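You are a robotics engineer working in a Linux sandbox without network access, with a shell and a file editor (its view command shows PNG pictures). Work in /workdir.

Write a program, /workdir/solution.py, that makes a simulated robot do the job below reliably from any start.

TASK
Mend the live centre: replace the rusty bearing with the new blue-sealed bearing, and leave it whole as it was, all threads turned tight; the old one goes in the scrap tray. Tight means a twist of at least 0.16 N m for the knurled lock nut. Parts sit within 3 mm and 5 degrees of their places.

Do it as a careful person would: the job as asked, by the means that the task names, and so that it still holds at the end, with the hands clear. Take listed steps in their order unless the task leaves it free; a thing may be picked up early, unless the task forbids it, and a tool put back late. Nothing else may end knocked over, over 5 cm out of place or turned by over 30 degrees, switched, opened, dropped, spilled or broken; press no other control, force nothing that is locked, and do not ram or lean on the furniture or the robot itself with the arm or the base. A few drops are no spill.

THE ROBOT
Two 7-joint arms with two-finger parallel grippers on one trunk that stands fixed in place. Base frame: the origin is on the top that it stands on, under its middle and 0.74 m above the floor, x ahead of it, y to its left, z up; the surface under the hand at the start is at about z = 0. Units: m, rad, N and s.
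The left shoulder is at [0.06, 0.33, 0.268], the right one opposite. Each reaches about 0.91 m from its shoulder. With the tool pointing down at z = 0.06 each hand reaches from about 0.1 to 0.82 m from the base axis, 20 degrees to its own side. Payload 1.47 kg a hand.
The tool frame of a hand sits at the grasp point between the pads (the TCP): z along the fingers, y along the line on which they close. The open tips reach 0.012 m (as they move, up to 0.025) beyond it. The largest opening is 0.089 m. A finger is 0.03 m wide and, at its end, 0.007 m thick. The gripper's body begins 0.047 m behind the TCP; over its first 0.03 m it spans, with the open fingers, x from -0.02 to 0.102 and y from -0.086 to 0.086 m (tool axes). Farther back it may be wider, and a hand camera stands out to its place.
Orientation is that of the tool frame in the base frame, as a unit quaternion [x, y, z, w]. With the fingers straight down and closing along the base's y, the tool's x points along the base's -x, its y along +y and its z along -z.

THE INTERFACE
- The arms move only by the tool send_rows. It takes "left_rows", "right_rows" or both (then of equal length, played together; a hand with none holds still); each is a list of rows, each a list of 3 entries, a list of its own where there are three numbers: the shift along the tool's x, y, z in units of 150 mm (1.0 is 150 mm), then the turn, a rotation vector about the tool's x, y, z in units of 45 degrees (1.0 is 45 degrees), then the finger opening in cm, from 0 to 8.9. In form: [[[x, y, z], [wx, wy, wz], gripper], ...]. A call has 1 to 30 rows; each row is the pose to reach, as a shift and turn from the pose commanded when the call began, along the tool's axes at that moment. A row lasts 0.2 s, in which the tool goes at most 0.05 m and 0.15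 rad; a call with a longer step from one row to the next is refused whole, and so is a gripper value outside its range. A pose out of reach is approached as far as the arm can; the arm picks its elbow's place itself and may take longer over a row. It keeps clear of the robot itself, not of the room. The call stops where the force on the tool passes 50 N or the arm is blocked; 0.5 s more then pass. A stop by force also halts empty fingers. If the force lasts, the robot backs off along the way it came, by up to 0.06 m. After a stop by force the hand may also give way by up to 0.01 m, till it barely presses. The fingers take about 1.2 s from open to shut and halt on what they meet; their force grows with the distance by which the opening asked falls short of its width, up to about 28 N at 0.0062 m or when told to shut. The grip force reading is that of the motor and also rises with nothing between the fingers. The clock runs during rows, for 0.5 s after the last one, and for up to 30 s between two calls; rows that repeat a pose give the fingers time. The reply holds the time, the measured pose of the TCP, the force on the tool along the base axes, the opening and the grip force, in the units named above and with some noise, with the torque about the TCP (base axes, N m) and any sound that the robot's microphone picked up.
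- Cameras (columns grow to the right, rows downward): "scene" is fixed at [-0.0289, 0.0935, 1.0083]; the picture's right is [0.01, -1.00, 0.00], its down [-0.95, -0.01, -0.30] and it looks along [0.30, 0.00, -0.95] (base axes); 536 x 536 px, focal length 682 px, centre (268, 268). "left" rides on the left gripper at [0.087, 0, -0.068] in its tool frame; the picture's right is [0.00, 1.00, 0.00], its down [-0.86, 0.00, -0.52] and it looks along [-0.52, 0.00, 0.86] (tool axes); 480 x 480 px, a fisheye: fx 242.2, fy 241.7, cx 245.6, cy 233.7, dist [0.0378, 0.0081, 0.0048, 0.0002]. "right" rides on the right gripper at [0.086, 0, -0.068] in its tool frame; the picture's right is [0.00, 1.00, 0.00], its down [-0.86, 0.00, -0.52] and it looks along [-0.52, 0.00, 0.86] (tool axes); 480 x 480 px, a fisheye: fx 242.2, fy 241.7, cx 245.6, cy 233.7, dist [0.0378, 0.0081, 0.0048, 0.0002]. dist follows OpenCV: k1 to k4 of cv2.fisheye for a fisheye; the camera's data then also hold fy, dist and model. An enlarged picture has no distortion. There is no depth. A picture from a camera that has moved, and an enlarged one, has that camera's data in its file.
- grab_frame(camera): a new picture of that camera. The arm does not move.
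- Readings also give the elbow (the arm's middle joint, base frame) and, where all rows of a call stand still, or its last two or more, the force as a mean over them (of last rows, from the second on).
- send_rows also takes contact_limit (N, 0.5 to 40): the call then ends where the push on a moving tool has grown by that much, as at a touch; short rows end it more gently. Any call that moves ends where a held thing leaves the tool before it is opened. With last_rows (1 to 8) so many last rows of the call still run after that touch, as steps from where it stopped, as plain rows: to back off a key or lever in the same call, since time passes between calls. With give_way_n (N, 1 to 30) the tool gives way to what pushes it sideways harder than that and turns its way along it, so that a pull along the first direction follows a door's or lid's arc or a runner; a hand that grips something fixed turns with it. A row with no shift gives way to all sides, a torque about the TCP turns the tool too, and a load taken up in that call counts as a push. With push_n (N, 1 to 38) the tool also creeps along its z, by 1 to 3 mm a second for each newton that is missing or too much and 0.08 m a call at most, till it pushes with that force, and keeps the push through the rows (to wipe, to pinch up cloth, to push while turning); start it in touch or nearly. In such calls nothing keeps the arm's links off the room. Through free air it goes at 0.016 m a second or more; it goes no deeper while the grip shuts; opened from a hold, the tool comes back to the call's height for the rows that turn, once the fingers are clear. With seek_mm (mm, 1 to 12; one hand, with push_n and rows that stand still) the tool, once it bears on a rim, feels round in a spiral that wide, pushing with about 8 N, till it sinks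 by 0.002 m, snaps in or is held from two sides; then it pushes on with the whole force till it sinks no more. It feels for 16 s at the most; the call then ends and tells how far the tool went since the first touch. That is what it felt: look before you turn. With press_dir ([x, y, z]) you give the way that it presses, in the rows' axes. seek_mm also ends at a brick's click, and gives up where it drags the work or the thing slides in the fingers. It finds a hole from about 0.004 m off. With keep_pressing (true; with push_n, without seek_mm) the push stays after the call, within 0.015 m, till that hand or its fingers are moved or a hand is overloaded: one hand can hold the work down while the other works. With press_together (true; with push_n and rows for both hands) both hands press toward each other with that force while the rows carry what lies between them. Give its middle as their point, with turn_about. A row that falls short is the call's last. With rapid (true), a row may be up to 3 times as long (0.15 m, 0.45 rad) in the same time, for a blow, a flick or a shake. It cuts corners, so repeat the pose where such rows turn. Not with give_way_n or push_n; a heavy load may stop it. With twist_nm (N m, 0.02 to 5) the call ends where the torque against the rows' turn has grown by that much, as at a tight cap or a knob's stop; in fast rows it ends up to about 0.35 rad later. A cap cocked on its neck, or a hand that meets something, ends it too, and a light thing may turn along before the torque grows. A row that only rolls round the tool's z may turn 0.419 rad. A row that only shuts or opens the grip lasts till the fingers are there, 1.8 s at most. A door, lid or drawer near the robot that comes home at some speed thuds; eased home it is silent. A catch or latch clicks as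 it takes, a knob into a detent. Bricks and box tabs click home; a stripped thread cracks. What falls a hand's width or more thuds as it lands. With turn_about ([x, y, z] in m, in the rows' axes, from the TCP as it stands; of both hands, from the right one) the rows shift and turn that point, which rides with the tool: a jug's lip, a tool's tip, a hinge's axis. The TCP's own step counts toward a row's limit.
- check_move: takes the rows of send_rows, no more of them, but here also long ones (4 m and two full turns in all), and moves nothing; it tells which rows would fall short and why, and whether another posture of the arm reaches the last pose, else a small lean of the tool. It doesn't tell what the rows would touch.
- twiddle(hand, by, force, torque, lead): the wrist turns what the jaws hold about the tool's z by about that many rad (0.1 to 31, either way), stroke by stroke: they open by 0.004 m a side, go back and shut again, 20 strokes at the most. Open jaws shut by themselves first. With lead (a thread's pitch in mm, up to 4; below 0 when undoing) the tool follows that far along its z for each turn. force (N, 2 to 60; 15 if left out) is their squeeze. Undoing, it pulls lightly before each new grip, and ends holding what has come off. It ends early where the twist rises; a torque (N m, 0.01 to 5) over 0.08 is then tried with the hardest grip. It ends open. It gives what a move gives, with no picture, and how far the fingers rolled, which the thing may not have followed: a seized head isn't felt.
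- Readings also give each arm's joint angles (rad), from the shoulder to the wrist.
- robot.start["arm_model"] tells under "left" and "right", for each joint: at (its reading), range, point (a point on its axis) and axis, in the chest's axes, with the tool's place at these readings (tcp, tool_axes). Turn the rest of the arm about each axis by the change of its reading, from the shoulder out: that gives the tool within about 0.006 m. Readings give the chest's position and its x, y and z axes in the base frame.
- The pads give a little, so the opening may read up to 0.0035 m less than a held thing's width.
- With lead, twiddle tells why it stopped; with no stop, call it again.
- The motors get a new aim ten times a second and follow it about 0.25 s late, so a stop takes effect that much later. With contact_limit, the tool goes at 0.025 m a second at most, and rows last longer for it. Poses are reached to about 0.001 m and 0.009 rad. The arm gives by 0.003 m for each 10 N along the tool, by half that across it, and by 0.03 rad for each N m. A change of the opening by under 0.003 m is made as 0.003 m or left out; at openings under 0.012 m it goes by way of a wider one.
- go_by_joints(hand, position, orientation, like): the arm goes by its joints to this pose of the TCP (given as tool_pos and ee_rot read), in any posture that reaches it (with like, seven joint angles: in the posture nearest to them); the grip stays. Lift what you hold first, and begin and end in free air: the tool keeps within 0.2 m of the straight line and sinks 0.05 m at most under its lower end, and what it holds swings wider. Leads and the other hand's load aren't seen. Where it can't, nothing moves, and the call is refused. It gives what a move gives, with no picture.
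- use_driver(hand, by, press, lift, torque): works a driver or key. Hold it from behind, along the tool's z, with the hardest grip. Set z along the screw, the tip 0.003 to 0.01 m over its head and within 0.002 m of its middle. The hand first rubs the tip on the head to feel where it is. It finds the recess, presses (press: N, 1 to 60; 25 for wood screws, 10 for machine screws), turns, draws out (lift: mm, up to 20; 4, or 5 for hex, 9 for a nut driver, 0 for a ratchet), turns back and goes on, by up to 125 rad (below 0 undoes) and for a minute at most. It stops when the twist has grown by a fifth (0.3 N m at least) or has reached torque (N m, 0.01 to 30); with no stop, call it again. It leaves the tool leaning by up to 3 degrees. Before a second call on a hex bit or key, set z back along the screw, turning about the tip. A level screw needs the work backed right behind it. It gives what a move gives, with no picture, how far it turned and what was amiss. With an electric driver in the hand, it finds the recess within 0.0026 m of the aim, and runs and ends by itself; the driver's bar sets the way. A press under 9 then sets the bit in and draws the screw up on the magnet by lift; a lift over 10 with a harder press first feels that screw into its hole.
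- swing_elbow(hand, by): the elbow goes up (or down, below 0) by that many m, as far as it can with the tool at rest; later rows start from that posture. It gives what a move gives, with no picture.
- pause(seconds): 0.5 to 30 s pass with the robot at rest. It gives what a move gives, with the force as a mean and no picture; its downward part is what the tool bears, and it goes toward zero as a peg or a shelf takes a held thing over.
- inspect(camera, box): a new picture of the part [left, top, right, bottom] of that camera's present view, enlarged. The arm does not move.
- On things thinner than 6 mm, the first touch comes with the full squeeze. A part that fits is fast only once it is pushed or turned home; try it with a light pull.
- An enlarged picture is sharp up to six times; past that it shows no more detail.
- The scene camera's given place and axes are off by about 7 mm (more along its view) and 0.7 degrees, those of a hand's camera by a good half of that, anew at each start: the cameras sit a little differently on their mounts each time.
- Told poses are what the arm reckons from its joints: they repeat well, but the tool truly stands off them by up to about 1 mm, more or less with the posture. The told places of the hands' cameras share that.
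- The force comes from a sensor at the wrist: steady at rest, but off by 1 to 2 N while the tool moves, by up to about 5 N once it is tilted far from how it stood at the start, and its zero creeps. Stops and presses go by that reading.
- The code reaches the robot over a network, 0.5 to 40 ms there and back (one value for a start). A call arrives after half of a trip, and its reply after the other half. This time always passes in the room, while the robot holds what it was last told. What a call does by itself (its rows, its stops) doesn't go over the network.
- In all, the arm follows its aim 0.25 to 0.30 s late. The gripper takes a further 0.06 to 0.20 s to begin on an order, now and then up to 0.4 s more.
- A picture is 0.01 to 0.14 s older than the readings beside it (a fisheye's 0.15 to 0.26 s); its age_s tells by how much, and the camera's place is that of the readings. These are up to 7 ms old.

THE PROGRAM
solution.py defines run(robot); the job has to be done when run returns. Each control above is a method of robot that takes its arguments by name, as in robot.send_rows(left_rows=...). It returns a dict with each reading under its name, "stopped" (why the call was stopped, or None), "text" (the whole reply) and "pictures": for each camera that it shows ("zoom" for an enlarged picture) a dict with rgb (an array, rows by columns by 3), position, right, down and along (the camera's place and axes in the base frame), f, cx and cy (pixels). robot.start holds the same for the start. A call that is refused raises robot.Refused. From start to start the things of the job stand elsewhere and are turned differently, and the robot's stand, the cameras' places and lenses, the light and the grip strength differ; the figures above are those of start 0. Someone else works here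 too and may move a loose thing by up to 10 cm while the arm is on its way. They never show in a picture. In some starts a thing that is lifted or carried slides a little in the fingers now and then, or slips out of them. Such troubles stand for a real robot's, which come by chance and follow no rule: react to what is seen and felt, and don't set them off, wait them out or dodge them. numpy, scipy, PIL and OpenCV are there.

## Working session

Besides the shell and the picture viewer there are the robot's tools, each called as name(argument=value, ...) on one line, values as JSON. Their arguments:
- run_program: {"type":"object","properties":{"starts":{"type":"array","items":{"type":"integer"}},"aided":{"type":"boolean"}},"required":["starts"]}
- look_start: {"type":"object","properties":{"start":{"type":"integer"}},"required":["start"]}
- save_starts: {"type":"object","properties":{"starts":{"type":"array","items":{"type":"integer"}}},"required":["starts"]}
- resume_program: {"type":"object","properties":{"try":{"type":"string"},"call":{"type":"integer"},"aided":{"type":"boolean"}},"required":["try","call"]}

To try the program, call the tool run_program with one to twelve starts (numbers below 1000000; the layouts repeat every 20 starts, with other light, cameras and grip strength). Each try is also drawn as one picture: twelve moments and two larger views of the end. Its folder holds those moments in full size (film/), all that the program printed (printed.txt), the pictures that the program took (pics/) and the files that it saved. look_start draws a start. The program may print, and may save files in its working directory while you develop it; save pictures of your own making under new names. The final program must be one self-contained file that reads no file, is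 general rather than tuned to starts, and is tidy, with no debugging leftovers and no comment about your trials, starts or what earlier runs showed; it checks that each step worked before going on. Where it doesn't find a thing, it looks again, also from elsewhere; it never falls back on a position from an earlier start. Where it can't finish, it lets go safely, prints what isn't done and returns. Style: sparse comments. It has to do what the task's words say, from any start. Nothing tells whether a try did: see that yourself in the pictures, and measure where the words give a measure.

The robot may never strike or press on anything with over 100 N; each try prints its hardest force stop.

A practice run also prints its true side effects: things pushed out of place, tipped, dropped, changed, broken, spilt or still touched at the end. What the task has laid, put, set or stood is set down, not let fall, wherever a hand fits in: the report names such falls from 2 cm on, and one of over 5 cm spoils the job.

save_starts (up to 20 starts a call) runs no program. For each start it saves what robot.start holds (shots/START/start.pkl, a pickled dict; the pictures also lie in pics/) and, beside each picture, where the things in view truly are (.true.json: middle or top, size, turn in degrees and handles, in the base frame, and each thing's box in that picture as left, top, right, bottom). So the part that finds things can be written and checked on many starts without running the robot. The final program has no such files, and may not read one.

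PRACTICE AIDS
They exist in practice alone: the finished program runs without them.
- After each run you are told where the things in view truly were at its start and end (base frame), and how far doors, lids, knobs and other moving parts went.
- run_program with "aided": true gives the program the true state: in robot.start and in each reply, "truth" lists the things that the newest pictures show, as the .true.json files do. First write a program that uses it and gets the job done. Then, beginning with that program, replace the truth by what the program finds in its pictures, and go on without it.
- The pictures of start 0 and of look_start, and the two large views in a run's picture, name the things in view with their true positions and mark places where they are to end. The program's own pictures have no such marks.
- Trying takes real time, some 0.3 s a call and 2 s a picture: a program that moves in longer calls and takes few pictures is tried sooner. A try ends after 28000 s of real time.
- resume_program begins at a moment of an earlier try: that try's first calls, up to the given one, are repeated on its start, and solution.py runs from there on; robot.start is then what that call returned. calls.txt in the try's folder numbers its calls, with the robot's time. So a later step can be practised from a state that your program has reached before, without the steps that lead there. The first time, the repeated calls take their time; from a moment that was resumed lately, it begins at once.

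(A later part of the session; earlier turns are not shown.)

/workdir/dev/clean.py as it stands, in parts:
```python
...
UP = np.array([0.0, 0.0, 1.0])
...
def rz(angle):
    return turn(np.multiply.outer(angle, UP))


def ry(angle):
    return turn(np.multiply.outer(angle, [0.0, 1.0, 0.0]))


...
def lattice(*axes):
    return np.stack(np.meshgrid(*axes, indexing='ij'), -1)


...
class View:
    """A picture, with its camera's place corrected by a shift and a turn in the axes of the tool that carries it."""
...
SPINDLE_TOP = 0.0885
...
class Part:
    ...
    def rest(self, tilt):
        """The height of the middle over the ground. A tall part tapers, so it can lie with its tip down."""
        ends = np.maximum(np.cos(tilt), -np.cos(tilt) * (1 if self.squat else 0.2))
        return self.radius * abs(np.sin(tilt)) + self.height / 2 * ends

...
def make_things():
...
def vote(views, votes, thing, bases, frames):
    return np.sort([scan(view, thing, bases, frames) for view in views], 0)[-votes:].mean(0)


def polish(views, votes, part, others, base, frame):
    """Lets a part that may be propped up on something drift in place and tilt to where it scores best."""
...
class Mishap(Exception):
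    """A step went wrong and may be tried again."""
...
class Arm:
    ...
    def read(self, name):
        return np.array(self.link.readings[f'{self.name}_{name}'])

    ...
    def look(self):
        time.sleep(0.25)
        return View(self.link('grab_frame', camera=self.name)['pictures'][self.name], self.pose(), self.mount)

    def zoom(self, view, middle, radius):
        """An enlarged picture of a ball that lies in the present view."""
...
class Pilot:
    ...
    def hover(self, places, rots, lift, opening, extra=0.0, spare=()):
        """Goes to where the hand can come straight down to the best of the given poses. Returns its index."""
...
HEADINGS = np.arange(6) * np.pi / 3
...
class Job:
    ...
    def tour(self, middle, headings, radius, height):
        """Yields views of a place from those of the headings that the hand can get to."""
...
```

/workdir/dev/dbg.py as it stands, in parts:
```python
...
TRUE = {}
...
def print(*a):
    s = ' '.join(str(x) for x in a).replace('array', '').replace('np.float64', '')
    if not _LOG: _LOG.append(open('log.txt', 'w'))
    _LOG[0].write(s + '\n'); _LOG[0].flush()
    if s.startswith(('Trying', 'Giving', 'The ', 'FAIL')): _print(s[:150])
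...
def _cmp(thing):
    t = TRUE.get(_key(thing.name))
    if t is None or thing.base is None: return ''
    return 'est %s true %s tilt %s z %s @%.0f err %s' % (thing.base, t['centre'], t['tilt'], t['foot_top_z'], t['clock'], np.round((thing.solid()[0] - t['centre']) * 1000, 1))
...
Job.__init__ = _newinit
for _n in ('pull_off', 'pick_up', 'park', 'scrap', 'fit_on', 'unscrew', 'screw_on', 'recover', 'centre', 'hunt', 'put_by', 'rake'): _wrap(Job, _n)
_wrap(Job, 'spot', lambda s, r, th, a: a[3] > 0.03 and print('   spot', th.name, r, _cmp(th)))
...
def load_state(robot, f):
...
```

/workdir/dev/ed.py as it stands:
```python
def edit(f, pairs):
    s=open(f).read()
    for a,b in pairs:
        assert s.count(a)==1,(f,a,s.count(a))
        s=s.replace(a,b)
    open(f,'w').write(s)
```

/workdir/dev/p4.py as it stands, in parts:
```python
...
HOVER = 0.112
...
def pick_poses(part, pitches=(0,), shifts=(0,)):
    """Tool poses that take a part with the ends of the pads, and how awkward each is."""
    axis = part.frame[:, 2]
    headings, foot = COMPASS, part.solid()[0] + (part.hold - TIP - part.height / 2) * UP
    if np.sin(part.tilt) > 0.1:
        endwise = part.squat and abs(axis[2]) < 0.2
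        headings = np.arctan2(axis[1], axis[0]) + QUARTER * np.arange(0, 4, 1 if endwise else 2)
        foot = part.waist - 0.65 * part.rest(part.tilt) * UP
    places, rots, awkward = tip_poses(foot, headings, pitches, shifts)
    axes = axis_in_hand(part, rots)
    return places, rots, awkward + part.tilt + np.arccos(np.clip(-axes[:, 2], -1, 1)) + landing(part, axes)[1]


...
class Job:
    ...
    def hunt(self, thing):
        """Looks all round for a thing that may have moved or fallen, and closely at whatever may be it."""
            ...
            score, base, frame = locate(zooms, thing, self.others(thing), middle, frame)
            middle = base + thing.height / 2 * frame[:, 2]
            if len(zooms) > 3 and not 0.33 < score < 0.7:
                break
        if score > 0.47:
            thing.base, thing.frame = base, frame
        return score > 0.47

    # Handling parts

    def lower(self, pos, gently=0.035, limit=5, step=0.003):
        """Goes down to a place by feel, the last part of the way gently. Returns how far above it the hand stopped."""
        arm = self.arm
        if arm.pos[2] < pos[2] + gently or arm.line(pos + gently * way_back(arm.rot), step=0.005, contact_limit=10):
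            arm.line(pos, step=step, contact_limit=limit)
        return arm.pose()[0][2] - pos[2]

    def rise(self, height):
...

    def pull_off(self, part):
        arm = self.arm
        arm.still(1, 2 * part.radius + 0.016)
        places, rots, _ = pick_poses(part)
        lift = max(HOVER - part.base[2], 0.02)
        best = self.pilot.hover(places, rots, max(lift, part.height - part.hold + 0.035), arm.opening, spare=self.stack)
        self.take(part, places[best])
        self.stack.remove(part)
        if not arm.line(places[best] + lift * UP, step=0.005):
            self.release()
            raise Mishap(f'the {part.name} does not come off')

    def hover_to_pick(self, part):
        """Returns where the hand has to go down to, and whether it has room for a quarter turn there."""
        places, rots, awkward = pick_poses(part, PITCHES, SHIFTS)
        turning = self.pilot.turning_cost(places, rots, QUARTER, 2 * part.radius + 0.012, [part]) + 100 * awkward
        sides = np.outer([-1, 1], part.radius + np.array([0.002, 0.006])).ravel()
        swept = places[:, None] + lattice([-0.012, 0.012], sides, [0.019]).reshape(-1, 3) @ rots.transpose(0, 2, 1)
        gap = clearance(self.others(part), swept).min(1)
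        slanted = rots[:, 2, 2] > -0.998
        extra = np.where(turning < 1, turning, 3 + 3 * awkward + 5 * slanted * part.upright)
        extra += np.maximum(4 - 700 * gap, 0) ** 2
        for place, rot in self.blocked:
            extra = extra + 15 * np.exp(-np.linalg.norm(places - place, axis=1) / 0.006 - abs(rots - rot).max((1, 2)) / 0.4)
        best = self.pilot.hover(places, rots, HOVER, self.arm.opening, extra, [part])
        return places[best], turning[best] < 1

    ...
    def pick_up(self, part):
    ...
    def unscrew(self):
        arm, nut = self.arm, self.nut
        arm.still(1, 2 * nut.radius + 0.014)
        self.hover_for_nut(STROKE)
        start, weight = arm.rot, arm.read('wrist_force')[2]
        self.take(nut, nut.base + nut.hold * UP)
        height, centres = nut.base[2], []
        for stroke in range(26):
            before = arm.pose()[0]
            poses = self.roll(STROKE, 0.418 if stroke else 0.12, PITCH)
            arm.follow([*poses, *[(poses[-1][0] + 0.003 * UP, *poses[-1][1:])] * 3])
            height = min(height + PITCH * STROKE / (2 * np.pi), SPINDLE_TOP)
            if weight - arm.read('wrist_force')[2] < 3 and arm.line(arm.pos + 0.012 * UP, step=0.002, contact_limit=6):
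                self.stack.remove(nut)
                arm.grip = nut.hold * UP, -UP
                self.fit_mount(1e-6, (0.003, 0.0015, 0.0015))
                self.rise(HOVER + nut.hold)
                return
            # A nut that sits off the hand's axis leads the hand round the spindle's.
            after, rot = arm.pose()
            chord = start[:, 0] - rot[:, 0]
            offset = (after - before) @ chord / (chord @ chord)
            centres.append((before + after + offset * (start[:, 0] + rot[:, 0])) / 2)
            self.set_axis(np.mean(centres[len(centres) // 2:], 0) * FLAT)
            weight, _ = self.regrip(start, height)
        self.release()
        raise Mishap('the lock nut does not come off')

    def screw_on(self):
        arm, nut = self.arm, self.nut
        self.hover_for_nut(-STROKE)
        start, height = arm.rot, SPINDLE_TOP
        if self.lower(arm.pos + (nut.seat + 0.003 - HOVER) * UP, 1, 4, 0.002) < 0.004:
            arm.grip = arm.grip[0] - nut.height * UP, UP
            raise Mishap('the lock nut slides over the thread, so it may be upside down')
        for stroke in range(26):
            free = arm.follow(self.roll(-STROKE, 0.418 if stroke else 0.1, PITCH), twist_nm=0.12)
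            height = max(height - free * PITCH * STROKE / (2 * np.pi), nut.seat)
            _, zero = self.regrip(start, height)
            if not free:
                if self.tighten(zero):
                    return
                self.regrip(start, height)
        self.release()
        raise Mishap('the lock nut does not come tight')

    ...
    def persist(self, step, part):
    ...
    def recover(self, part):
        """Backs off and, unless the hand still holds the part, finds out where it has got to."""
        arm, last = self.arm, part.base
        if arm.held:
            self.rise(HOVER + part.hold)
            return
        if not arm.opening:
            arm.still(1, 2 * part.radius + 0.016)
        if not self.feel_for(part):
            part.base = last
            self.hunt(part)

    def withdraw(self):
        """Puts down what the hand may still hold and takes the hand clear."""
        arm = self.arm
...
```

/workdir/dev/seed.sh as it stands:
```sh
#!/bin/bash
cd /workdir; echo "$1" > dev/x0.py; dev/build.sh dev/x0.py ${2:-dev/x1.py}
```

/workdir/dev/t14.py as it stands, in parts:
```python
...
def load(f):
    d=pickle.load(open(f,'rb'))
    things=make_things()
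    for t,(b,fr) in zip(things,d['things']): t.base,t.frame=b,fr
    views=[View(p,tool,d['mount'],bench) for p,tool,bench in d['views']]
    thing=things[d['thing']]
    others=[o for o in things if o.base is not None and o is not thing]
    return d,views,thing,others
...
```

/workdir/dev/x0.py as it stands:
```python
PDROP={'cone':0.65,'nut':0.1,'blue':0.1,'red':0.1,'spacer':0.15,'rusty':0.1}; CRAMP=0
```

```bash
cd /workdir; sed -n '63,112p' runs/048_start344/log.txt | cut -c1-230; sed -n '238,252p' runs/048_start344/log.txt | cut -c1-230;  ls runs/048_start344/; python - <<'E'
import pickle,glob
for f in sorted(glob.glob('/workdir/runs/048_start344/state_*.pkl'),key=lambda f:int(f.split('_')[-1][:-4])):
    d=pickle.load(open(f,'rb'))
    tr=d['readings'].get('truth') or []
    print(f[-14:], [(t['name'],t['centre']) for t in tr if 'tray' in t['name'] and 'centre' in t])
E
```

```text
   examine cone head True [ 0.226  -0.0833  0.03  ] est [ 0.2502 -0.1216  0.03  ] true [0.226, -0.083, 0.026] tilt 90 z [-0.009, 0.061] @118 err [-0.6 -1.6  4. ] [-0.5556  0.8315  0.    ]
The hunt ends: cone head at [ 0.225 -0.085  0.03 ] tilt 90 true ([0.226, -0.083, 0.026], 90)
>> put_by cone head t=118 #69
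>> pick_up cone head t=118 #69
      #70 123.1 send1 p=[0.1822, -0.0834, 0.2204] yaw=180 tilt=0.1 F=[-0.1, -0.1, -0.5] Tz=0.000 w=0.0695  
      #71 129.4 go_b p=[0.1713, -0.0027, 0.1533] yaw=-56 tilt=48.5 F=[0.1, -0.2, -0.4] Tz=-0.010 w=0.0695  
   hover right [ 0.171  -0.0032  0.1529] strain 0.00 q [ 1.545  0.236  0.01   2.072 -0.443  1.583  2.705]
      #73 135.9 send30 p=[0.2012, -0.048, 0.0814] yaw=-56 tilt=48.5 F=[0.2, 0.0, -0.2] Tz=-0.020 w=0.0695 {'contact_limit': 5} 
      #74 139.9 send17 p=[0.2178, -0.0732, 0.0411] yaw=-56 tilt=48.5 F=[0.2, 0.0, -0.3] Tz=-0.030 w=0.0695 {'contact_limit': 5} 
      #75 142.0 send2 p=[0.2177, -0.0729, 0.0413] yaw=-56 tilt=48.7 F=[0.1, -0.6, 3.1] Tz=-0.030 w=0.0517  
      #76 144.6 send10 p=[0.1708, -0.0033, 0.1532] yaw=-56 tilt=48.4 F=[0.3, 0.1, -6.6] Tz=-0.050 w=0.0517  
>> park cone head t=145 #76
The test lets the cone head fall at 1 of 3 [0.188 0.067 0.171]
      #77 147.3 send3 p=[0.1771, 0.0217, 0.1591] yaw=-53 tilt=43.8 F=[0.4, 0.0, -0.5] Tz=-0.040 w=0.0552  
      SOUND heard: thud
      #78 149.2 send3 p=[0.1771, 0.0217, 0.159] yaw=-53 tilt=43.8 F=[0.3, 0.1, -0.6] Tz=-0.040 w=0.0000  
Trying again: the cone head has slipped out.
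>> recover cone head t=149 #78
      #79 151.0 send1 p=[0.1771, 0.0217, 0.159] yaw=-53 tilt=43.8 F=[0.3, 0.2, -0.4] Tz=-0.050 w=0.0675  
      #80 151.8 send5 p=[0.1771, 0.0217, 0.159] yaw=-53 tilt=43.8 F=[0.4, 0.1, -0.7] Tz=-0.050 w=0.0675  
      #81 153.1 send1 p=[0.1771, 0.0217, 0.159] yaw=-53 tilt=43.8 F=[0.3, 0.2, -0.4] Tz=-0.050 w=0.0235  
      #82 155.0 go_b p=[0.1776, 0.0215, 0.3298] yaw=-54 tilt=43.7 F=[0.3, -0.2, -0.4] Tz=-0.020 w=0.0235  
      #83 156.3 go_b p=[0.26, 0.1603, 0.3301] yaw=-90 tilt=0.2 F=[0.5, -0.2, -0.3] Tz=-0.010 w=0.0235  
      #84 157.4 go_b p=[0.2596, 0.1595, 0.2144] yaw=-90 tilt=0.2 F=[0.1, -0.3, -0.4] Tz=-0.010 w=0.0235  
   hover right [0.2598 0.1599 0.2142] strain 0.00 q [ 1.236  0.208 -0.056  1.824  0.012  1.112  2.745]
      #86 163.8 send29 p=[0.2595, 0.1602, 0.1275] yaw=-90 tilt=0.2 F=[0.2, -0.1, -0.2] Tz=0.000 w=0.0235 {'contact_limit': 5} 
      #87 165.6 send6 p=[0.2595, 0.1595, 0.2144] yaw=-90 tilt=0.2 F=[0.3, 0.0, -0.5] Tz=0.000 w=0.0235  
   felt cone head False -6.2 mm over its seat
>> hunt cone head t=166 #87
      #88 167.2 go_b p=[0.2274, -0.0657, 0.3001] yaw=-60 tilt=0.2 F=[0.3, 0.1, -0.4] Tz=0.000 w=0.0235  
      #91 169.6 go_b p=[0.2769, 0.0217, 0.3002] yaw=0 tilt=0.3 F=[0.2, 0.3, -0.4] Tz=0.000 w=0.0235  
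      #94 171.8 go_b p=[0.2268, 0.1086, 0.2994] yaw=60 tilt=0.1 F=[0.2, 0.1, -0.2] Tz=-0.010 w=0.0235  
      #97 173.1 go_b p=[0.2269, 0.1083, 0.3297] yaw=60 tilt=0.3 F=[0.1, 0.1, -0.3] Tz=0.010 w=0.0235  
      #98 175.8 go_b p=[0.077, 0.0222, 0.3304] yaw=-180 tilt=0.3 F=[0.3, 0.1, -0.4] Tz=-0.010 w=0.0235  
      #99 176.7 go_b p=[0.077, 0.0217, 0.2998] yaw=-180 tilt=0.4 F=[0.4, 0.1, -0.5] Tz=0.000 w=0.0235  
      #102 179.2 go_b p=[0.1274, -0.0654, 0.3] yaw=-120 tilt=0.3 F=[0.0, 0.0, -0.5] Tz=0.000 w=0.0235  
   search cone head 5 views 0.55 28.9s [('0.90', ([0.0891, 0.1597, 0.026 ]), ([ 0.38, -0.92,  0.  ])), ('0.62', ([ 0.4631, -0.3183,  0.026 ]), ([-0.56, -0.83,  0.  ])), ('0.59', ([ 0.4791, -0.0163,  0.027 ]), ([-0.85, -0.17, -0.5 
   search cone head 5 views 0.18 3.1s [('0.39', ([0.0851, 0.1577, 0.026 ]), ([ 0.56, -0.83,  0.  ]))]
      #105 209.2 go_b p=[0.0671, 0.1221, 0.22] yaw=-120 tilt=0.3 F=[0.5, 0.0, -0.5] Tz=0.000 w=0.0235  
   SQUEEZE 23.5 cost 25.0 [0.0674 0.1221 0.22  ] [0.1108 0.1221 0.22  ] None
      #108 211.1 go_b p=[0.0672, 0.1224, 0.4203] yaw=-120 tilt=0.1 F=[0.2, 0.0, -0.4] Tz=-0.010 w=0.0235  
      #109 217.6 go_b p=[0.1106, 0.1223, 0.4197] yaw=-60 tilt=0.0 F=[0.3, -0.1, -0.4] Tz=0.000 w=0.0235  
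      #110 219.0 go_b p=[0.1103, 0.1221, 0.2202] yaw=-60 tilt=0.1 F=[0.3, 0.1, -0.6] Tz=0.000 w=0.0235  
   search cone head 2 views 0.05153882032022075 1.1s [('1.00', ([0.0893, 0.1599, 0.026 ]), ([ 0.38, -0.92,  0.  ]))]
      #113 222.0 go_b p=[0.1955, 0.0956, 0.3302] yaw=-31 tilt=0.2 F=[0.3, -0.1, -0.5] Tz=0.000 w=0.0235  
   SQUEEZE 13.5 cost 15.4 [0.1947 0.0957 0.33  ] [-0.019   0.1007  0.33  ] None
      #116 223.6 go_b p=[0.1944, 0.096, 0.4196] yaw=-31 tilt=0.2 F=[0.1, 0.1, -0.3] Tz=-0.010 w=0.0235  
      #117 228.5 go_b p=[-0.0192, 0.1003, 0.4199] yaw=-152 tilt=0.1 F=[0.3, 0.0, -0.4] Tz=-0.010 w=0.0235  
      #118 229.6 go_b p=[-0.0194, 0.1003, 0.3301] yaw=-152 tilt=0.0 F=[0.3, 0.0, -0.7] Tz=0.000 w=0.0235  
   search cone head 4 views 0.05153882032022075 2.5s [('0.96', ([0.0895, 0.1594, 0.026 ]), ([ 0.38, -0.92,  0.  ])), ('0.23', ([0.0768, 0.1901, 0.026 ]), ([ 0.38, -0.92,  0.  ]))]
>> pull_off rusty bearing t=455 #227
      #228 455.9 send1 p=[0.3568, 0.033, 0.1408] yaw=90 tilt=0.1 F=[0.3, 0.0, -0.2] Tz=-0.010 w=0.0581  
      #229 457.3 go_b p=[0.26, 0.1603, 0.137] yaw=90 tilt=0.0 F=[0.6, 0.4, -0.1] Tz=-0.010 w=0.0581  
   hover right [0.2598 0.1597 0.1373] strain 0.00 q [ 1.15   0.295  0.035  1.937 -0.012  0.908 -0.382]
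      #231 458.8 send5 p=[0.26, 0.1597, 0.1149] yaw=90 tilt=0.1 F=[0.4, 0.2, -0.3] Tz=-0.010 w=0.0581 {'contact_limit': 10} 
      #232 463.0 send18 p=[0.2601, 0.1593, 0.0611] yaw=90 tilt=0.1 F=[0.3, 0.2, -0.2] Tz=-0.020 w=0.0581 {'contact_limit': 5} 
      #233 465.1 send2 p=[0.2601, 0.1592, 0.0611] yaw=90 tilt=0.1 F=[0.2, 0.0, 0.0] Tz=-0.020 w=0.0420  
      #234 468.9 send16 p=[0.2596, 0.1598, 0.1371] yaw=90 tilt=0.1 F=[0.1, 0.2, -1.0] Tz=-0.010 w=0.0420  
      #235 471.0 go_b p=[0.2616, -0.1384, 0.1409] yaw=-0 tilt=0.3 F=[0.5, 0.1, -0.7] Tz=-0.010 w=0.0420  
   hover right [ 0.2623 -0.1376  0.1413] strain 0.00 q [ 0.752 -0.56   0.01   2.813  0.005  0.892  0.759]
   PEEK  rusty bearing true-expected (tool axes, mm) [ 0.4 -0.5 -0.4] tilt 0 z [0.116, 0.128] @471
   score scrap tray ['0.35', '0.24', '0.23']
   score scrap tray ['0.34', '0.25', '0.24']
   confirm scrap tray False est [ 0.2623 -0.1376  0.    ] true [0.31, -0.219, 0.014] tilt 0 z [0.0, 0.028] @471 err [-47.7  81.4   0. ]
>> hunt scrap tray t=471 #239
calls.txt
film
film.png
log.txt
pics
printed.txt
room.png
search_104.pkl
search_112.pkl
search_120.pkl
search_257.pkl
search_274.pkl
search_364.pkl
search_382.pkl
search_54.pkl
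search_69.pkl
solution.py
state_120.pkl
state_128.pkl
state_140.pkl
state_193.pkl
state_200.pkl
state_206.pkl
state_213.pkl
state_220.pkl
state_227.pkl
state_23.pkl
state_234.pkl
state_283.pkl
state_29.pkl
state_294.pkl
state_327.pkl
state_382.pkl
state_395.pkl
state_408.pkl
state_421.pkl
state_433.pkl
state_446.pkl
state_512.pkl
state_523.pkl
state_69.pkl
state_76.pkl
4/state_23.pkl [('scrap tray', [0.26, -0.14, 0.014])]
4/state_29.pkl [('scrap tray', [0.26, -0.14, 0.014])]
4/state_69.pkl [('scrap tray', [0.31, -0.219, 0.014])]
4/state_76.pkl [('scrap tray', [0.31, -0.219, 0.014])]
/state_120.pkl []
/state_128.pkl [('scrap tray', [0.31, -0.219, 0.014])]
/state_140.pkl [('scrap tray', [0.31, -0.219, 0.014])]
/state_193.pkl [('scrap tray', [0.31, -0.219, 0.014])]
/state_200.pkl [('scrap tray', [0.31, -0.219, 0.014])]
/state_206.pkl [('scrap tray', [0.31, -0.219, 0.014])]
/state_213.pkl [('scrap tray', [0.31, -0.219, 0.014])]
/state_220.pkl [('scrap tray', [0.31, -0.219, 0.014])]
/state_227.pkl [('scrap tray', [0.31, -0.219, 0.014])]
/state_234.pkl [('scrap tray', [0.31, -0.219, 0.014])]
/state_283.pkl [('scrap tray', [0.31, -0.219, 0.014])]
/state_294.pkl []
/state_327.pkl [('scrap tray', [0.31, -0.219, 0.014])]
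/state_382.pkl [('scrap tray', [0.31, -0.219, 0.014])]
/state_395.pkl [('scrap tray', [0.31, -0.219, 0.014])]
/state_408.pkl [('scrap tray', [0.31, -0.219, 0.014])]
/state_421.pkl [('scrap tray', [0.31, -0.219, 0.014])]
/state_433.pkl [('scrap tray', [0.31, -0.219, 0.014])]
/state_446.pkl [('scrap tray', [0.31, -0.219, 0.014])]
/state_512.pkl [('scrap tray', [0.31, -0.219, 0.014])]
/state_523.pkl [('scrap tray', [0.31, -0.219, 0.014])]
```

```bash
cd /workdir; sed -n '26,60p' runs/048_start347/log.txt | cut -c1-200; grep -nE ">>|Trying|The |felt" runs/048_start346/log.txt | tail -62 | head -20; ls runs/048_start347/film runs/048_start346/film; ls runs/048_start346/*.pkl | tr '\n' ' '; tail -30 runs/048_start347/printed.txt
```

```text
>> pull_off cone head t=29 #31
      #32 32.5 send1 p=[0.2101, 0.5084, 0.1703] yaw=-144 tilt=0.1 F=[0.2, 0.1, -0.1] Tz=0.000 w=0.0680  
      #33 33.6 go_b p=[0.2107, 0.5109, 0.1623] yaw=-158 tilt=0.1 F=[-0.1, 0.5, -0.1] Tz=0.000 w=0.0680  
   hover left [0.2107 0.5107 0.162 ] strain 0.07 q [-0.89  -0.817  0.014  2.892  0.012  1.066  2.646]
      #35 39.7 send27 p=[0.2105, 0.5103, 0.082] yaw=-158 tilt=0.1 F=[0.3, 0.1, 0.0] Tz=0.000 w=0.0680 {'contact_limit': 5} 
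      #36 41.6 send2 p=[0.2107, 0.5105, 0.0821] yaw=-158 tilt=0.1 F=[0.3, 0.0, 0.4] Tz=0.000 w=0.0519  
      #37 45.5 send17 p=[0.2106, 0.5105, 0.1624] yaw=-158 tilt=0.1 F=[0.2, 0.0, -5.9] Tz=0.000 w=0.0519  
>> park cone head t=46 #37
The test lets the cone head fall at 0 of 8 [0.193 0.555 0.162]
      #38 48.1 send2 p=[0.1923, 0.555, 0.1617] yaw=-158 tilt=0.1 F=[0.2, -0.1, 0.2] Tz=0.000 w=0.0547  
      #39 50.3 send3 p=[0.1926, 0.5565, 0.165] yaw=-158 tilt=0.3 F=[-1.2, 1.7, 5.6] Tz=-0.010 w=0.0000  
Trying again: the cone head has slipped out.
>> recover cone head t=50 #39
      #40 52.5 send1 p=[0.1924, 0.5563, 0.165] yaw=-158 tilt=0.3 F=[0.2, -0.1, -0.1] Tz=0.000 w=0.0685  
      #41 53.9 send4 p=[0.1923, 0.5541, 0.214] yaw=-158 tilt=0.3 F=[0.1, 0.0, -0.2] Tz=0.000 w=0.0685  
      #42 55.4 send1 p=[0.1923, 0.5542, 0.2139] yaw=-158 tilt=0.3 F=[0.1, 0.1, -0.1] Tz=0.000 w=0.0244  
      #43 56.5 go_b p=[0.2106, 0.5107, 0.2139] yaw=-158 tilt=0.5 F=[0.0, 0.2, -0.2] Tz=0.000 w=0.0244  
   hover left [0.2107 0.5107 0.2142] strain 0.00 q [-0.897 -0.876  0.021  2.77   0.012  1.243  2.648]
      #45 61.5 send29 p=[0.2113, 0.5105, 0.1546] yaw=-158 tilt=0.3 F=[0.0, -0.3, 0.7] Tz=0.010 w=0.0244 {'contact_limit': 5} stopped in row 22 (left hand): the force on the tool changed
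      #46 62.9 send4 p=[0.2103, 0.5105, 0.2147] yaw=-158 tilt=0.3 F=[0.1, 0.1, -0.2] Tz=0.000 w=0.0244  
   felt cone head True 20.9 mm over its seat
>> put_by cone head t=63 #46
>> pull_off cone head t=63 #46
      #47 64.2 send1 p=[0.2103, 0.5106, 0.2146] yaw=-158 tilt=0.3 F=[0.2, 0.1, -0.1] Tz=0.000 w=0.0685  
      #48 65.3 go_b p=[0.2102, 0.5107, 0.1768] yaw=-158 tilt=0.2 F=[0.2, 0.1, 0.4] Tz=0.010 w=0.0685  
   hover left [0.2107 0.5107 0.1769] strain 0.00 q [-0.913 -0.843  0.037  2.862  0.026  1.121  2.634]
      #50 67.8 send25 p=[0.2106, 0.5108, 0.1565] yaw=-157 tilt=0.3 F=[0.0, -0.3, 1.0] Tz=0.020 w=0.0685 {'contact_limit': 5} stopped in row 10 (left hand): the force on the tool changed
Trying again: the fingers met something on the way to the cone head.
>> recover cone head t=68 #50
      #51 69.1 send4 p=[0.2106, 0.5108, 0.2139] yaw=-158 tilt=0.2 F=[0.3, -0.1, -0.2] Tz=0.000 w=0.0685  
      #52 70.5 send1 p=[0.2106, 0.5107, 0.2139] yaw=-158 tilt=0.2 F=[0.3, 0.0, -0.1] Tz=0.000 w=0.0239  
      #53 71.4 send1 p=[0.2106, 0.5107, 0.2139] yaw=-158 tilt=0.2 F=[0.3, 0.0, -0.1] Tz=0.000 w=0.0239  
   hover left [0.2107 0.5107 0.2142] strain 0.00 q [-0.902 -0.869  0.024  2.766  0.017  1.244  2.642]
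      #55 76.3 send29 p=[0.2108, 0.5109, 0.1548] yaw=-158 tilt=0.2 F=[0.2, -0.4, 0.8] Tz=0.010 w=0.0239 {'contact_limit': 5} stopped in row 22 (left hand): the force on the tool changed
      #56 77.7 send4 p=[0.2104, 0.5104, 0.2141] yaw=-157 tilt=0.1 F=[0.3, -0.2, -0.1] Tz=-0.010 w=0.0239  
569:The lock nut has taken 0.40 N m.
578:   felt lock nut True 0.4 mm over its seat
579:>> fit_on cone head t=878 #545
580:>> pick_up cone head t=878 #545
595:>> centre cone head t=898 #557
599:The test lets the cone head fall at 15 of 16 [0.211 0.01  0.162]
602:Trying again: the cone head has slipped out.
603:>> recover cone head t=910 #562
611:   felt cone head True 21.2 mm over its seat
612:>> fit_on cone head t=922 #569
613:>> pull_off cone head t=922 #569
618:Trying again: the fingers met something on the way to the cone head.
619:>> recover cone head t=928 #573
626:   felt cone head True 21.1 mm over its seat
627:>> fit_on cone head t=938 #579
628:>> pull_off cone head t=938 #579
633:Trying again: the fingers met something on the way to the cone head.
634:>> recover cone head t=943 #583
641:   felt cone head True 21.1 mm over its seat
642:>> fit_on cone head t=953 #589
runs/048_start346/film:
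00_0s.png
01_37s.png
02_77s.png
03_133s.png
04_188s.png
05_261s.png
06_368s.png
07_508s.png
08_695s.png
09_817s.png
10_956s.png
11_1085s.png

runs/048_start347/film:
00_0s.png
01_17s.png
02_29s.png
03_46s.png
04_68s.png
05_83s.png
06_107s.png
07_122s.png
08_145s.png
09_171s.png
10_193s.png
11_221s.png
runs/048_start346/search_171.pkl runs/048_start346/search_183.pkl runs/048_start346/search_270.pkl runs/048_start346/search_284.pkl runs/048_start346/search_319.pkl runs/048_start346/search_333.pkl runs/048_start346/search_393.pkl runs/048_start346/search_407.pkl runs/048_start346/search_53.pkl runs/048_start346/search_69.pkl runs/048_start346/state_141.pkl runs/048_start346/state_148.pkl runs/048_start346/state_154.pkl runs/048_start346/state_183.pkl runs/048_start346/state_196.pkl runs/048_start346/state_203.pkl runs/048_start346/state_210.pkl runs/048_start346/state_217.pkl runs/048_start346/state_224.pkl runs/048_start346/state_238.pkl runs/048_start346/state_26.pkl runs/048_start346/state_284.pkl runs/048_start346/state_32.pkl runs/048_start346/state_333.pkl runs/048_start346/state_346.pkl runs/048_start346/state_359.pkl runs/048_start346/state_372.pkl runs/048_start346/state_407.pkl runs/048_start346/state_422.pkl runs/048_start346/state_435.pkl runs/048_start346/state_448.pkl runs/048_start346/state_460.pkl runs/048_start346/state_473.pkl runs/048_start346/state_545.pkl runs/048_start346/state_560.pkl runs/048_start346/state_569.pkl runs/048_start346/state_579.pkl runs/048_start346/state_589.pkl runs/048_start346/state_599.pkl runs/048_start346/state_609.pkl runs/048_start346/state_619.pkl runs/048_start346/state_629.pkl runs/048_start346/state_639.pkl runs/048_start346/state_649.pkl runs/048_start346/state_659.pkl runs/048_start346/state_669.pkl runs/048_start346/state_69.pkl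 runs/048_start346/state_76.pkl runs/048_start346/state_88.pkl The test lets the cone head fall at 0 of 8 [0.193 0.555 0.162]
Trying again: the cone head has slipped out.
Trying again: the fingers met something on the way to the cone head.
Trying again: the fingers met something on the way to the cone head.
Trying again: the fingers met something on the way to the cone head.
Trying again: the fingers met something on the way to the cone head.
Trying again: the fingers met something on the way to the cone head.
Trying again: the fingers met something on the way to the cone head.
Trying again: the fingers met something on the way to the cone head.
Trying again: the fingers met something on the way to the cone head.
Trying again: the fingers met something on the way to the cone head.
Trying again: the fingers met something on the way to the cone head.
Trying again: the fingers met something on the way to the cone head.
Giving up: the cone head could not be handled. Not done: take off the cone head; take off the lock nut; take off the red bearing; take off the spacer;
```

```bash
cd /workdir; cat > dev/x6.py <<'E'
def run(robot):
    j = load_state(robot, '/workdir/runs/048_start347/state_46.pkl')
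    middle = j.plate.base + 0.1 * UP
    zooms = []
    for radius, height in ((0.12, 0.33), (0.04, 0.28)):
        for view in j.tour(middle, HEADINGS, radius, height):
            zooms.append(j.arm.zoom(view, middle, 0.1))
            print('The truth', TRUE.get('cone'))
    pickle.dump(dict(views=[(v.picture, v.tool, v.bench) for v in zooms], mount=j.arm.mount, things=[(t.base, t.frame) for t in j.things], truth=TRUE), open('cock.pkl', 'wb'))
    cv2.imwrite('sheet.png', np.vstack([np.hstack([cv2.resize(z.picture['rgb'][..., ::-1], (400, 400)) for z in (zooms + zooms + zooms)[k:k + 4]]) for k in (0, 4)]))
E
dev/seed.sh "" dev/x6.py; cat dev/build.sh
```

```text
1535 solution.py
#!/bin/bash
cd /workdir
cat dev/p1.py dev/p2.py dev/p3.py dev/p4.py > dev/clean.py
if [ "$1" = clean ]; then cp dev/clean.py solution.py; else cat dev/clean.py dev/dbg.py $@ > solution.py; fi
python3 -c "import solution" && wc -l solution.py
```

resume_program(try="runs/048_start347", call=46, aided=true)

```text
start 347: the program ran to its end; ended at 91 s after 36 calls; force stops 0; side effects: none; picture: runs/049_start347/film.png
truly, at the start (base frame, m): blue-sealed bearing middle [0.038, 0.796, 0.006], turned -71.0 degrees; cone head middle [0.21, 0.51, 0.076], turned -90.0 degrees; centre scrap top [0.21, 0.21, 0.004], turned -90.0 degrees; blue valve middle [0.22, 0.04, 0.038], turned -90.0 degrees; red valve middle [0.22, -0.02, 0.038], turned -90.0 degrees; yellow valve middle [0.22, -0.08, 0.038], turned -90.0 degrees; valve block middle [0.22, -0.02, 0.008], turned -90.0 degrees; leaflet middle [0.489, -0.18, 0.133], turned -90.0 degrees; scrap tray middle [0.21, 0.21, 0.014], turned -90.0 degrees
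truly, at the end (base frame, m): blue-sealed bearing middle [0.038, 0.796, 0.006], turned -71.0 degrees; cone head middle [0.196, 0.532, 0.104], turned -102.0 degrees; rusty bearing middle [0.21, 0.51, 0.042], turned -93.0 degrees; centre scrap top [0.21, 0.21, 0.004], turned -90.0 degrees; leaflet middle [0.444, 0.559, 0.133], turned -98.0 degrees; leaflet middle [0.489, -0.18, 0.133], turned -90.0 degrees; scrap tray middle [0.21, 0.21, 0.014], turned -90.0 degrees
The truth {'name': 'cone head', 'centre': [0.196, 0.532, 0.104], 'size': [0.052, 0.052, 0.089], 'yaw': -102.0, 'tilt': 41, 'foot_top_z': [0.047, 0.161
The truth {'name': 'cone head', 'centre': [0.196, 0.532, 0.104], 'size': [0.052, 0.052, 0.089], 'yaw': -102.0, 'tilt': 41, 'foot_top_z': [0.047, 0.161
The truth {'name': 'cone head', 'centre': [0.196, 0.532, 0.104], 'size': [0.052, 0.052, 0.089], 'yaw': -102.0, 'tilt': 41, 'foot_top_z': [0.047, 0.161
The truth {'name': 'cone head', 'centre': [0.196, 0.532, 0.104], 'size': [0.052, 0.052, 0.089], 'yaw': -102.0, 'tilt': 41, 'foot_top_z': [0.047, 0.161
The truth {'name': 'cone head', 'centre': [0.196, 0.532, 0.104], 'size': [0.052, 0.052, 0.089], 'yaw': -102.0, 'tilt': 41, 'foot_top_z': [0.047, 0.161
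The truth {'name': 'cone head', 'centre': [0.196, 0.532, 0.104], 'size': [0.052, 0.052, 0.089], 'yaw': -102.0, 'tilt': 41, 'foot_top_z': [0.047, 0.161
The truth {'name': 'cone head', 'centre': [0.196, 0.532, 0.104], 'size': [0.052, 0.052, 0.089], 'yaw': -102.0, 'tilt': 41, 'foot_top_z': [0.047, 0.161
The truth {'name': 'cone head', 'centre': [0.196, 0.532, 0.104], 'size': [0.052, 0.052, 0.089], 'yaw': -102.0, 'tilt': 41, 'foot_top_z': [0.047, 0.161
The truth {'name': 'cone head', 'centre': [0.196, 0.532, 0.104], 'size': [0.052, 0.052, 0.089], 'yaw': -102.0, 'tilt': 41, 'foot_top_z': [0.047, 0.161
The truth {'name': 'cone head', 'centre': [0.196, 0.532, 0.104], 'size': [0.052, 0.052, 0.089], 'yaw': -102.0, 'tilt': 41, 'foot_top_z': [0.047, 0.161
The truth {'name': 'cone head', 'centre': [0.196, 0.532, 0.104], 'size': [0.052, 0.052, 0.089], 'yaw': -102.0, 'tilt': 41, 'foot_top_z': [0.047, 0.161
The truth {'name': 'cone head', 'centre': [0.196, 0.532, 0.104], 'size': [0.052, 0.052, 0.089], 'yaw': -102.0, 'tilt': 41, 'foot_top_z': [0.047, 0.161
```

View /workdir/runs/049_start347/sheet.png

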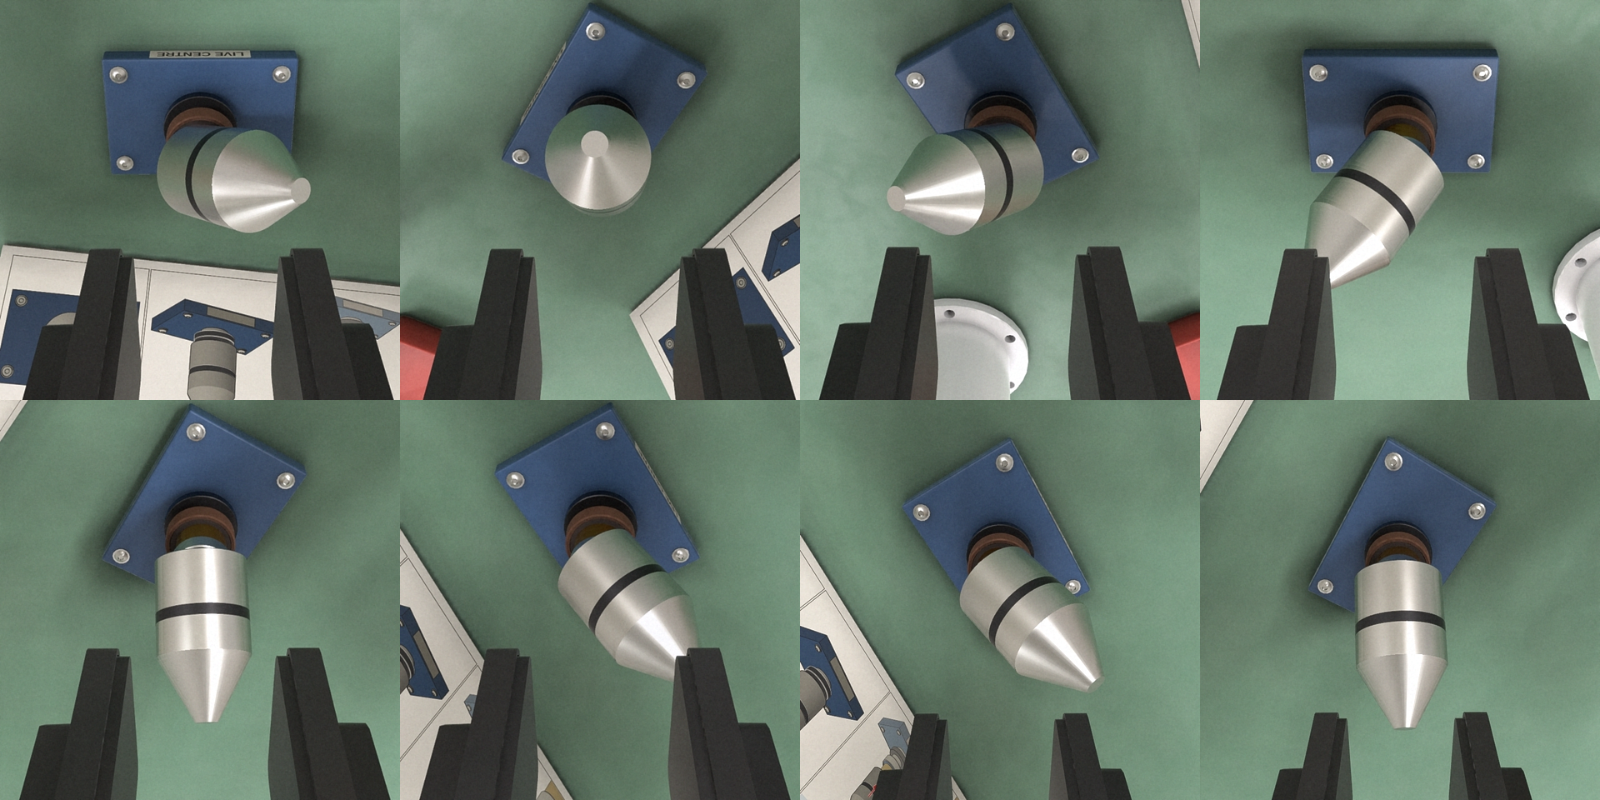

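```bash
cd /workdir; cat > dev/t30.py <<'E'
import sys,pickle,time
sys.path.insert(0,'/workdir/dev')
from clean import *
np.set_printoptions(precision=4,suppress=True)
d=pickle.load(open(sys.argv[1],'rb'))
things=make_things()
for t,(b,f) in zip(things,d['things']): t.base,t.frame=b,f
plate,cone=things[0],things[3]
allv=[View(p,t,d['mount'],b) for p,t,b in d['views']]
print(len(allv), d['truth']['cone'])
for views in (allv[:6],allv[6:],allv[:3],allv[3:6],allv[:2]):
    t0=time.time()
    height,heading,tilt=lattice(np.arange(0.04,0.09,0.003),np.arange(48)*np.pi/24,np.arange(0,1,0.06)).reshape(-1,3).T
    bases,frames=plate.base+height[:,None]*UP,rz(heading)@ry(tilt)
    votes=np.clip(len(views)-1,2,4)
    s=vote(views,votes,cone,bases,frames)
    o=np.argsort(-s)[:4]
    print([(round(s[k],2),round(height[k],3),round(np.degrees(heading[k])),round(np.degrees(tilt[k]))) for k in o])
    sc,b,f=polish(views,votes,cone,[],bases[o[0]],frames[o[0]])
    print(sc,b+0.0445*f[:,2],f[:,2],np.degrees(np.arccos(f[2,2])),time.time()-t0)
E
python dev/t30.py runs/049_start347/cock.pkl
```

```text
12 {'name': 'cone head', 'centre': [0.196, 0.532, 0.104], 'size': [0.052, 0.052, 0.089], 'yaw': -102.0, 'tilt': 41, 'foot_top_z': [0.047, 0.161], 'clock': 90.7}
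[(np.float64(0.4), np.float64(0.067), 120, 34), (np.float64(0.29), np.float64(0.07), 120, 38), (np.float64(0.26), np.float64(0.04), 52, 7), (np.float64(0.26), np.float64(0.04), 90, 7)]
0.6066558840569201 [0.1963 0.5333 0.1046] [-0.3653  0.5557  0.7468] 41.682708662895266 0.2080848217010498
[(np.float64(0.62), np.float64(0.067), 120, 34), (np.float64(0.61), np.float64(0.07), 120, 34), (np.float64(0.6), np.float64(0.073), 120, 38), (np.float64(0.44), np.float64(0.04), 120, 7)]
0.841050207794483 [0.1974 0.532  0.1037] [-0.3646  0.5149  0.7759] 39.116635668075745 0.31606173515319824
[(np.float64(0.62), np.float64(0.067), 120, 34), (np.float64(0.59), np.float64(0.07), 120, 38), (np.float64(0.47), np.float64(0.07), 120, 34), (np.float64(0.45), np.float64(0.073), 120, 38)]
0.864739179611206 [0.1964 0.5323 0.1043] [-0.3535  0.5824  0.732 ] 42.946353068103505 0.1297290325164795
[(np.float64(0.33), np.float64(0.04), 150, 10), (np.float64(0.31), np.float64(0.04), 45, 7), (np.float64(0.31), np.float64(0.043), 300, 21), (np.float64(0.29), np.float64(0.043), 240, 21)]
0.7535710365797352 [0.207  0.5171 0.0744] [-0.2316  0.3619  0.903 ] 25.44872031454886 0.12046051025390625
[(np.float64(0.53), np.float64(0.067), 120, 34), (np.float64(0.43), np.float64(0.073), 128, 38), (np.float64(0.42), np.float64(0.04), 120, 24), (np.float64(0.4), np.float64(0.04), 128, 24)]
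0.8181125700350229 [0.1966 0.5334 0.1043] [-0.3475  0.5722  0.7429] 42.02240232373103 0.0786128044128418
```

```bash
cd /workdir; for p in 1 2 3 4; do cp dev/p$p.py dev/p${p}_v8.py; done; sed -n 292,299p dev/p4.py; python - <<'E'
exec(open('dev/ed.py').read())
edit('dev/p4.py',[
("foot = part.waist - 0.65 * part.rest(part.tilt) * UP","foot = part.waist - 0.65 * min(part.rest(part.tilt), part.radius) * UP"),
("""    # Handling parts
""","""    def size_up(self, part):
        \"\"\"Looks whether a tall part hangs askew by its mouth on the top of the spindle, and notes how.\"\"\"
        top = self.plate.base + SPINDLE_TOP * UP
        zooms = [self.arm.zoom(view, top, 0.1) for view in self.tour(top, HEADINGS, 0.06, 0.29)]
        if len(zooms) < 2:
            return
        poses = lattice(np.arange(0.06, 0.085, 0.004), np.arange(0, 2 * np.pi, 0.05), np.arange(0.3, 1, 0.05))
        height, heading, tilt = poses.reshape(-1, 3).T
        bases, frames = self.plate.base + np.outer(height, UP), rz(heading) @ ry(tilt)
        best = np.argmax(vote(zooms, 4, part, bases, frames))
        score, base, frame = polish(zooms, 4, part, [], bases[best], frames[best])
        if score > 0.45 and frame[2, 2] < 0.98:
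            self.stack.remove(part)
            part.base, part.frame = base, frame

    # Handling parts
"""),
("""            part.base = last
            self.hunt(part)
""","""            part.base = last
            self.hunt(part)
        elif not part.squat and part.base[2] > part.seat + 0.008:
            self.size_up(part)
"""),
("""        for place, rot in self.blocked:
            extra = extra + 15 * np.exp(-np.linalg.norm(places - place, axis=1) / 0.006 - abs(rots - rot).max((1, 2)) / 0.4)
""",""),
("""        extra += np.maximum(4 - 700 * gap, 0) ** 2
""","""        extra += np.maximum(4 - 700 * gap, 0) ** 2 + self.misgivings(places, rots)
"""),
("""    def pull_off(self, part):
""","""    def misgivings(self, places, rots):
        \"\"\"A cost for poses like those from which a grip has failed.\"\"\"
        return sum(15 * np.exp(-np.linalg.norm(places - place, axis=1) / 0.006 - abs(rots - rot).max((1, 2)) / 0.4)
                   for place, rot in self.blocked)

    def pull_off(self, part):
"""),
("""        best = self.pilot.hover(places, rots, max(lift, part.height - part.hold + 0.035), arm.opening, spare=self.stack)
""","""        above = max(lift, part.height - part.hold + 0.035)
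        best = self.pilot.hover(places, rots, above, arm.opening, self.misgivings(places, rots), self.stack)
"""),
("""                arm.grip = nut.hold * UP, -UP
""","""                # Only a nut that is upside down can lie loose on its seat.
                inverted = not stroke and nut.base[2] < nut.seat + 0.003
                arm.grip = ((nut.hold - nut.height) * UP, UP) if inverted else (nut.hold * UP, -UP)
"""),
("""        if self.lower(arm.pos + (nut.seat + 0.003 - HOVER) * UP, 1, 4, 0.002) < 0.004:
            arm.grip = arm.grip[0] - nut.height * UP, UP
            raise Mishap('the lock nut slides over the thread, so it may be upside down')
""","""        self.lower(arm.pos + (nut.seat + 0.003 - HOVER) * UP, 1, 4, 0.002)
"""),
])
E
sed -i "s/'put_by', 'rake'): _wrap/'put_by', 'rake', 'size_up'): _wrap/" dev/dbg.py
cat > dev/x6.py <<'E'
def run(robot):
    j = load_state(robot, '/workdir/runs/048_start347/state_46.pkl')
    j.size_up(j.cone)
    print('The cone', _cmp(j.cone), j.cone.frame[:, 2], j.cone in j.stack)
    j.persist(j.put_by, j.cone)
    j.arm.look(); print('The cone', _cmp(j.cone))
    j.persist(j.put_by, j.nut)
    print('The test turns the nut over')
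    j.pick_up(j.nut)
    j.arm.grip = j.arm.grip[0] - j.nut.height * UP, UP
    j.persist(j.put_by, j.nut)
    j.arm.look(); print('The nut', _cmp(j.nut))
    j.persist(j.fit_on, j.nut)
    j.persist(j.fit_on, j.cone)
    j.withdraw()
E
dev/seed.sh "" dev/x6.py
```

```text
            self.release()
            raise Mishap(f'the {part.name} does not come off')

    def hover_to_pick(self, part):
        """Returns where the hand has to go down to, and whether it has room for a quarter turn there."""
        places, rots, awkward = pick_poses(part, PITCHES, SHIFTS)
        turning = self.pilot.turning_cost(places, rots, QUARTER, 2 * part.radius + 0.012, [part]) + 100 * awkward
        sides = np.outer([-1, 1], part.radius + np.array([0.002, 0.006])).ravel()
1561 solution.py
```

resume_program(try="runs/048_start347", call=46, aided=true)

```text
start 347: the program crashed; ended at 223 s after 85 calls; force stops 0; side effects: centre nut is still touched; picture: runs/050_start347/film.png
truly, at the start (base frame, m): blue-sealed bearing middle [0.038, 0.796, 0.006], turned -71.0 degrees; cone head middle [0.21, 0.51, 0.076], turned -90.0 degrees; centre scrap top [0.21, 0.21, 0.004], turned -90.0 degrees; blue valve middle [0.22, 0.04, 0.038], turned -90.0 degrees; red valve middle [0.22, -0.02, 0.038], turned -90.0 degrees; yellow valve middle [0.22, -0.08, 0.038], turned -90.0 degrees; valve block middle [0.22, -0.02, 0.008], turned -90.0 degrees; leaflet middle [0.489, -0.18, 0.133], turned -90.0 degrees; scrap tray middle [0.21, 0.21, 0.014], turned -90.0 degrees
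truly, at the end (base frame, m): blue-sealed bearing middle [0.038, 0.796, 0.006], turned -71.0 degrees; brass spacer middle [0.21, 0.509, 0.057], turned -91.0 degrees; red-sealed bearing middle [0.21, 0.51, 0.072], turned -92.0 degrees; cone head middle [0.096, 0.661, 0.044], turned -105.0 degrees; knurled lock nut middle [0.21, 0.51, 0.109], turned 41.0 degrees; rusty bearing middle [0.21, 0.51, 0.042], turned -93.0 degrees; centre scrap top [0.21, 0.21, 0.004], turned -90.0 degrees; leaflet middle [0.444, 0.559, 0.133], turned -98.0 degrees; scrap tray middle [0.21, 0.21, 0.014], turned -90.0 degrees; leaflet middle [0.489, -0.18, 0.133], turned -90.0 degrees
The cone est [0.2128 0.509  0.068 ] true [0.196, 0.532, 0.104] tilt 41 z [0.047, 0.161] @77 err [ 1.6 -0.  -1.1] [-0.3423  0.5165  0.7849] False
The cone est [0.095  0.6615 0.    ] true [0.096, 0.661, 0.044] tilt 0 z [0.0, 0.089] @109 err [-1.   0.5  0.5]
Traceback (most recent call last):
  File "solution.py", line 1553, in run
    j.persist(j.put_by, j.nut)
    ~~~~~~~~~^^^^^^^^^^^^^^^^^
  File "solution.py", line 1364, in persist
    return step(part)
  File "solution.py", line 1469, in g
    r = f(self, *a, **k)
  File "solution.py", line 1189, in put_by
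    self.fetch(part)
    ~~~~~~~~~~^^^^^^
  File "solution.py", line 1537, in _newfetch
    save_state(self); _fetch(self, part); save_state(self)
                      ~~~~~~^^^^^^^^^^^^
  File "solution.py", line 1138, in fetch
    self.unscrew()
    ~~~~~~~~~~~~^^
  File "solution.py", line 1469, in g
    r = f(self, *a, **k)
  File "solution.py", line 1317, in unscrew
    self.fit_mount(1e-6, (0.003, 0.0015, 0.0015))
    ~~~~~~~~~~~~~~^^^^^^^^^^^^^^^^^^^^^^^^^^^^^^^
  File "solution.py", line 1469, in g
    r = f(self, *a, **k)
  File "solution.py", line 944, in fit_mount
    x, share = fit(model, [*arm.mount, *plate.base[:2], 0], spread, reaches)
               ~~~^^^^^^^^^^^^^^^^^^^^^^^^^^^^^^^^^^^^^^^^^^^^^^^^^^^^^^^^^^
  File "solution.py", line 1492, in fit
    r = _fit(*a); print('   share %.2f' % r[1]); return r
  File "solution.py", line 157, in fit
    weights = np.concatenate([mark[1] for mark in marks])
ValueError: need at least one array to concatenate
```

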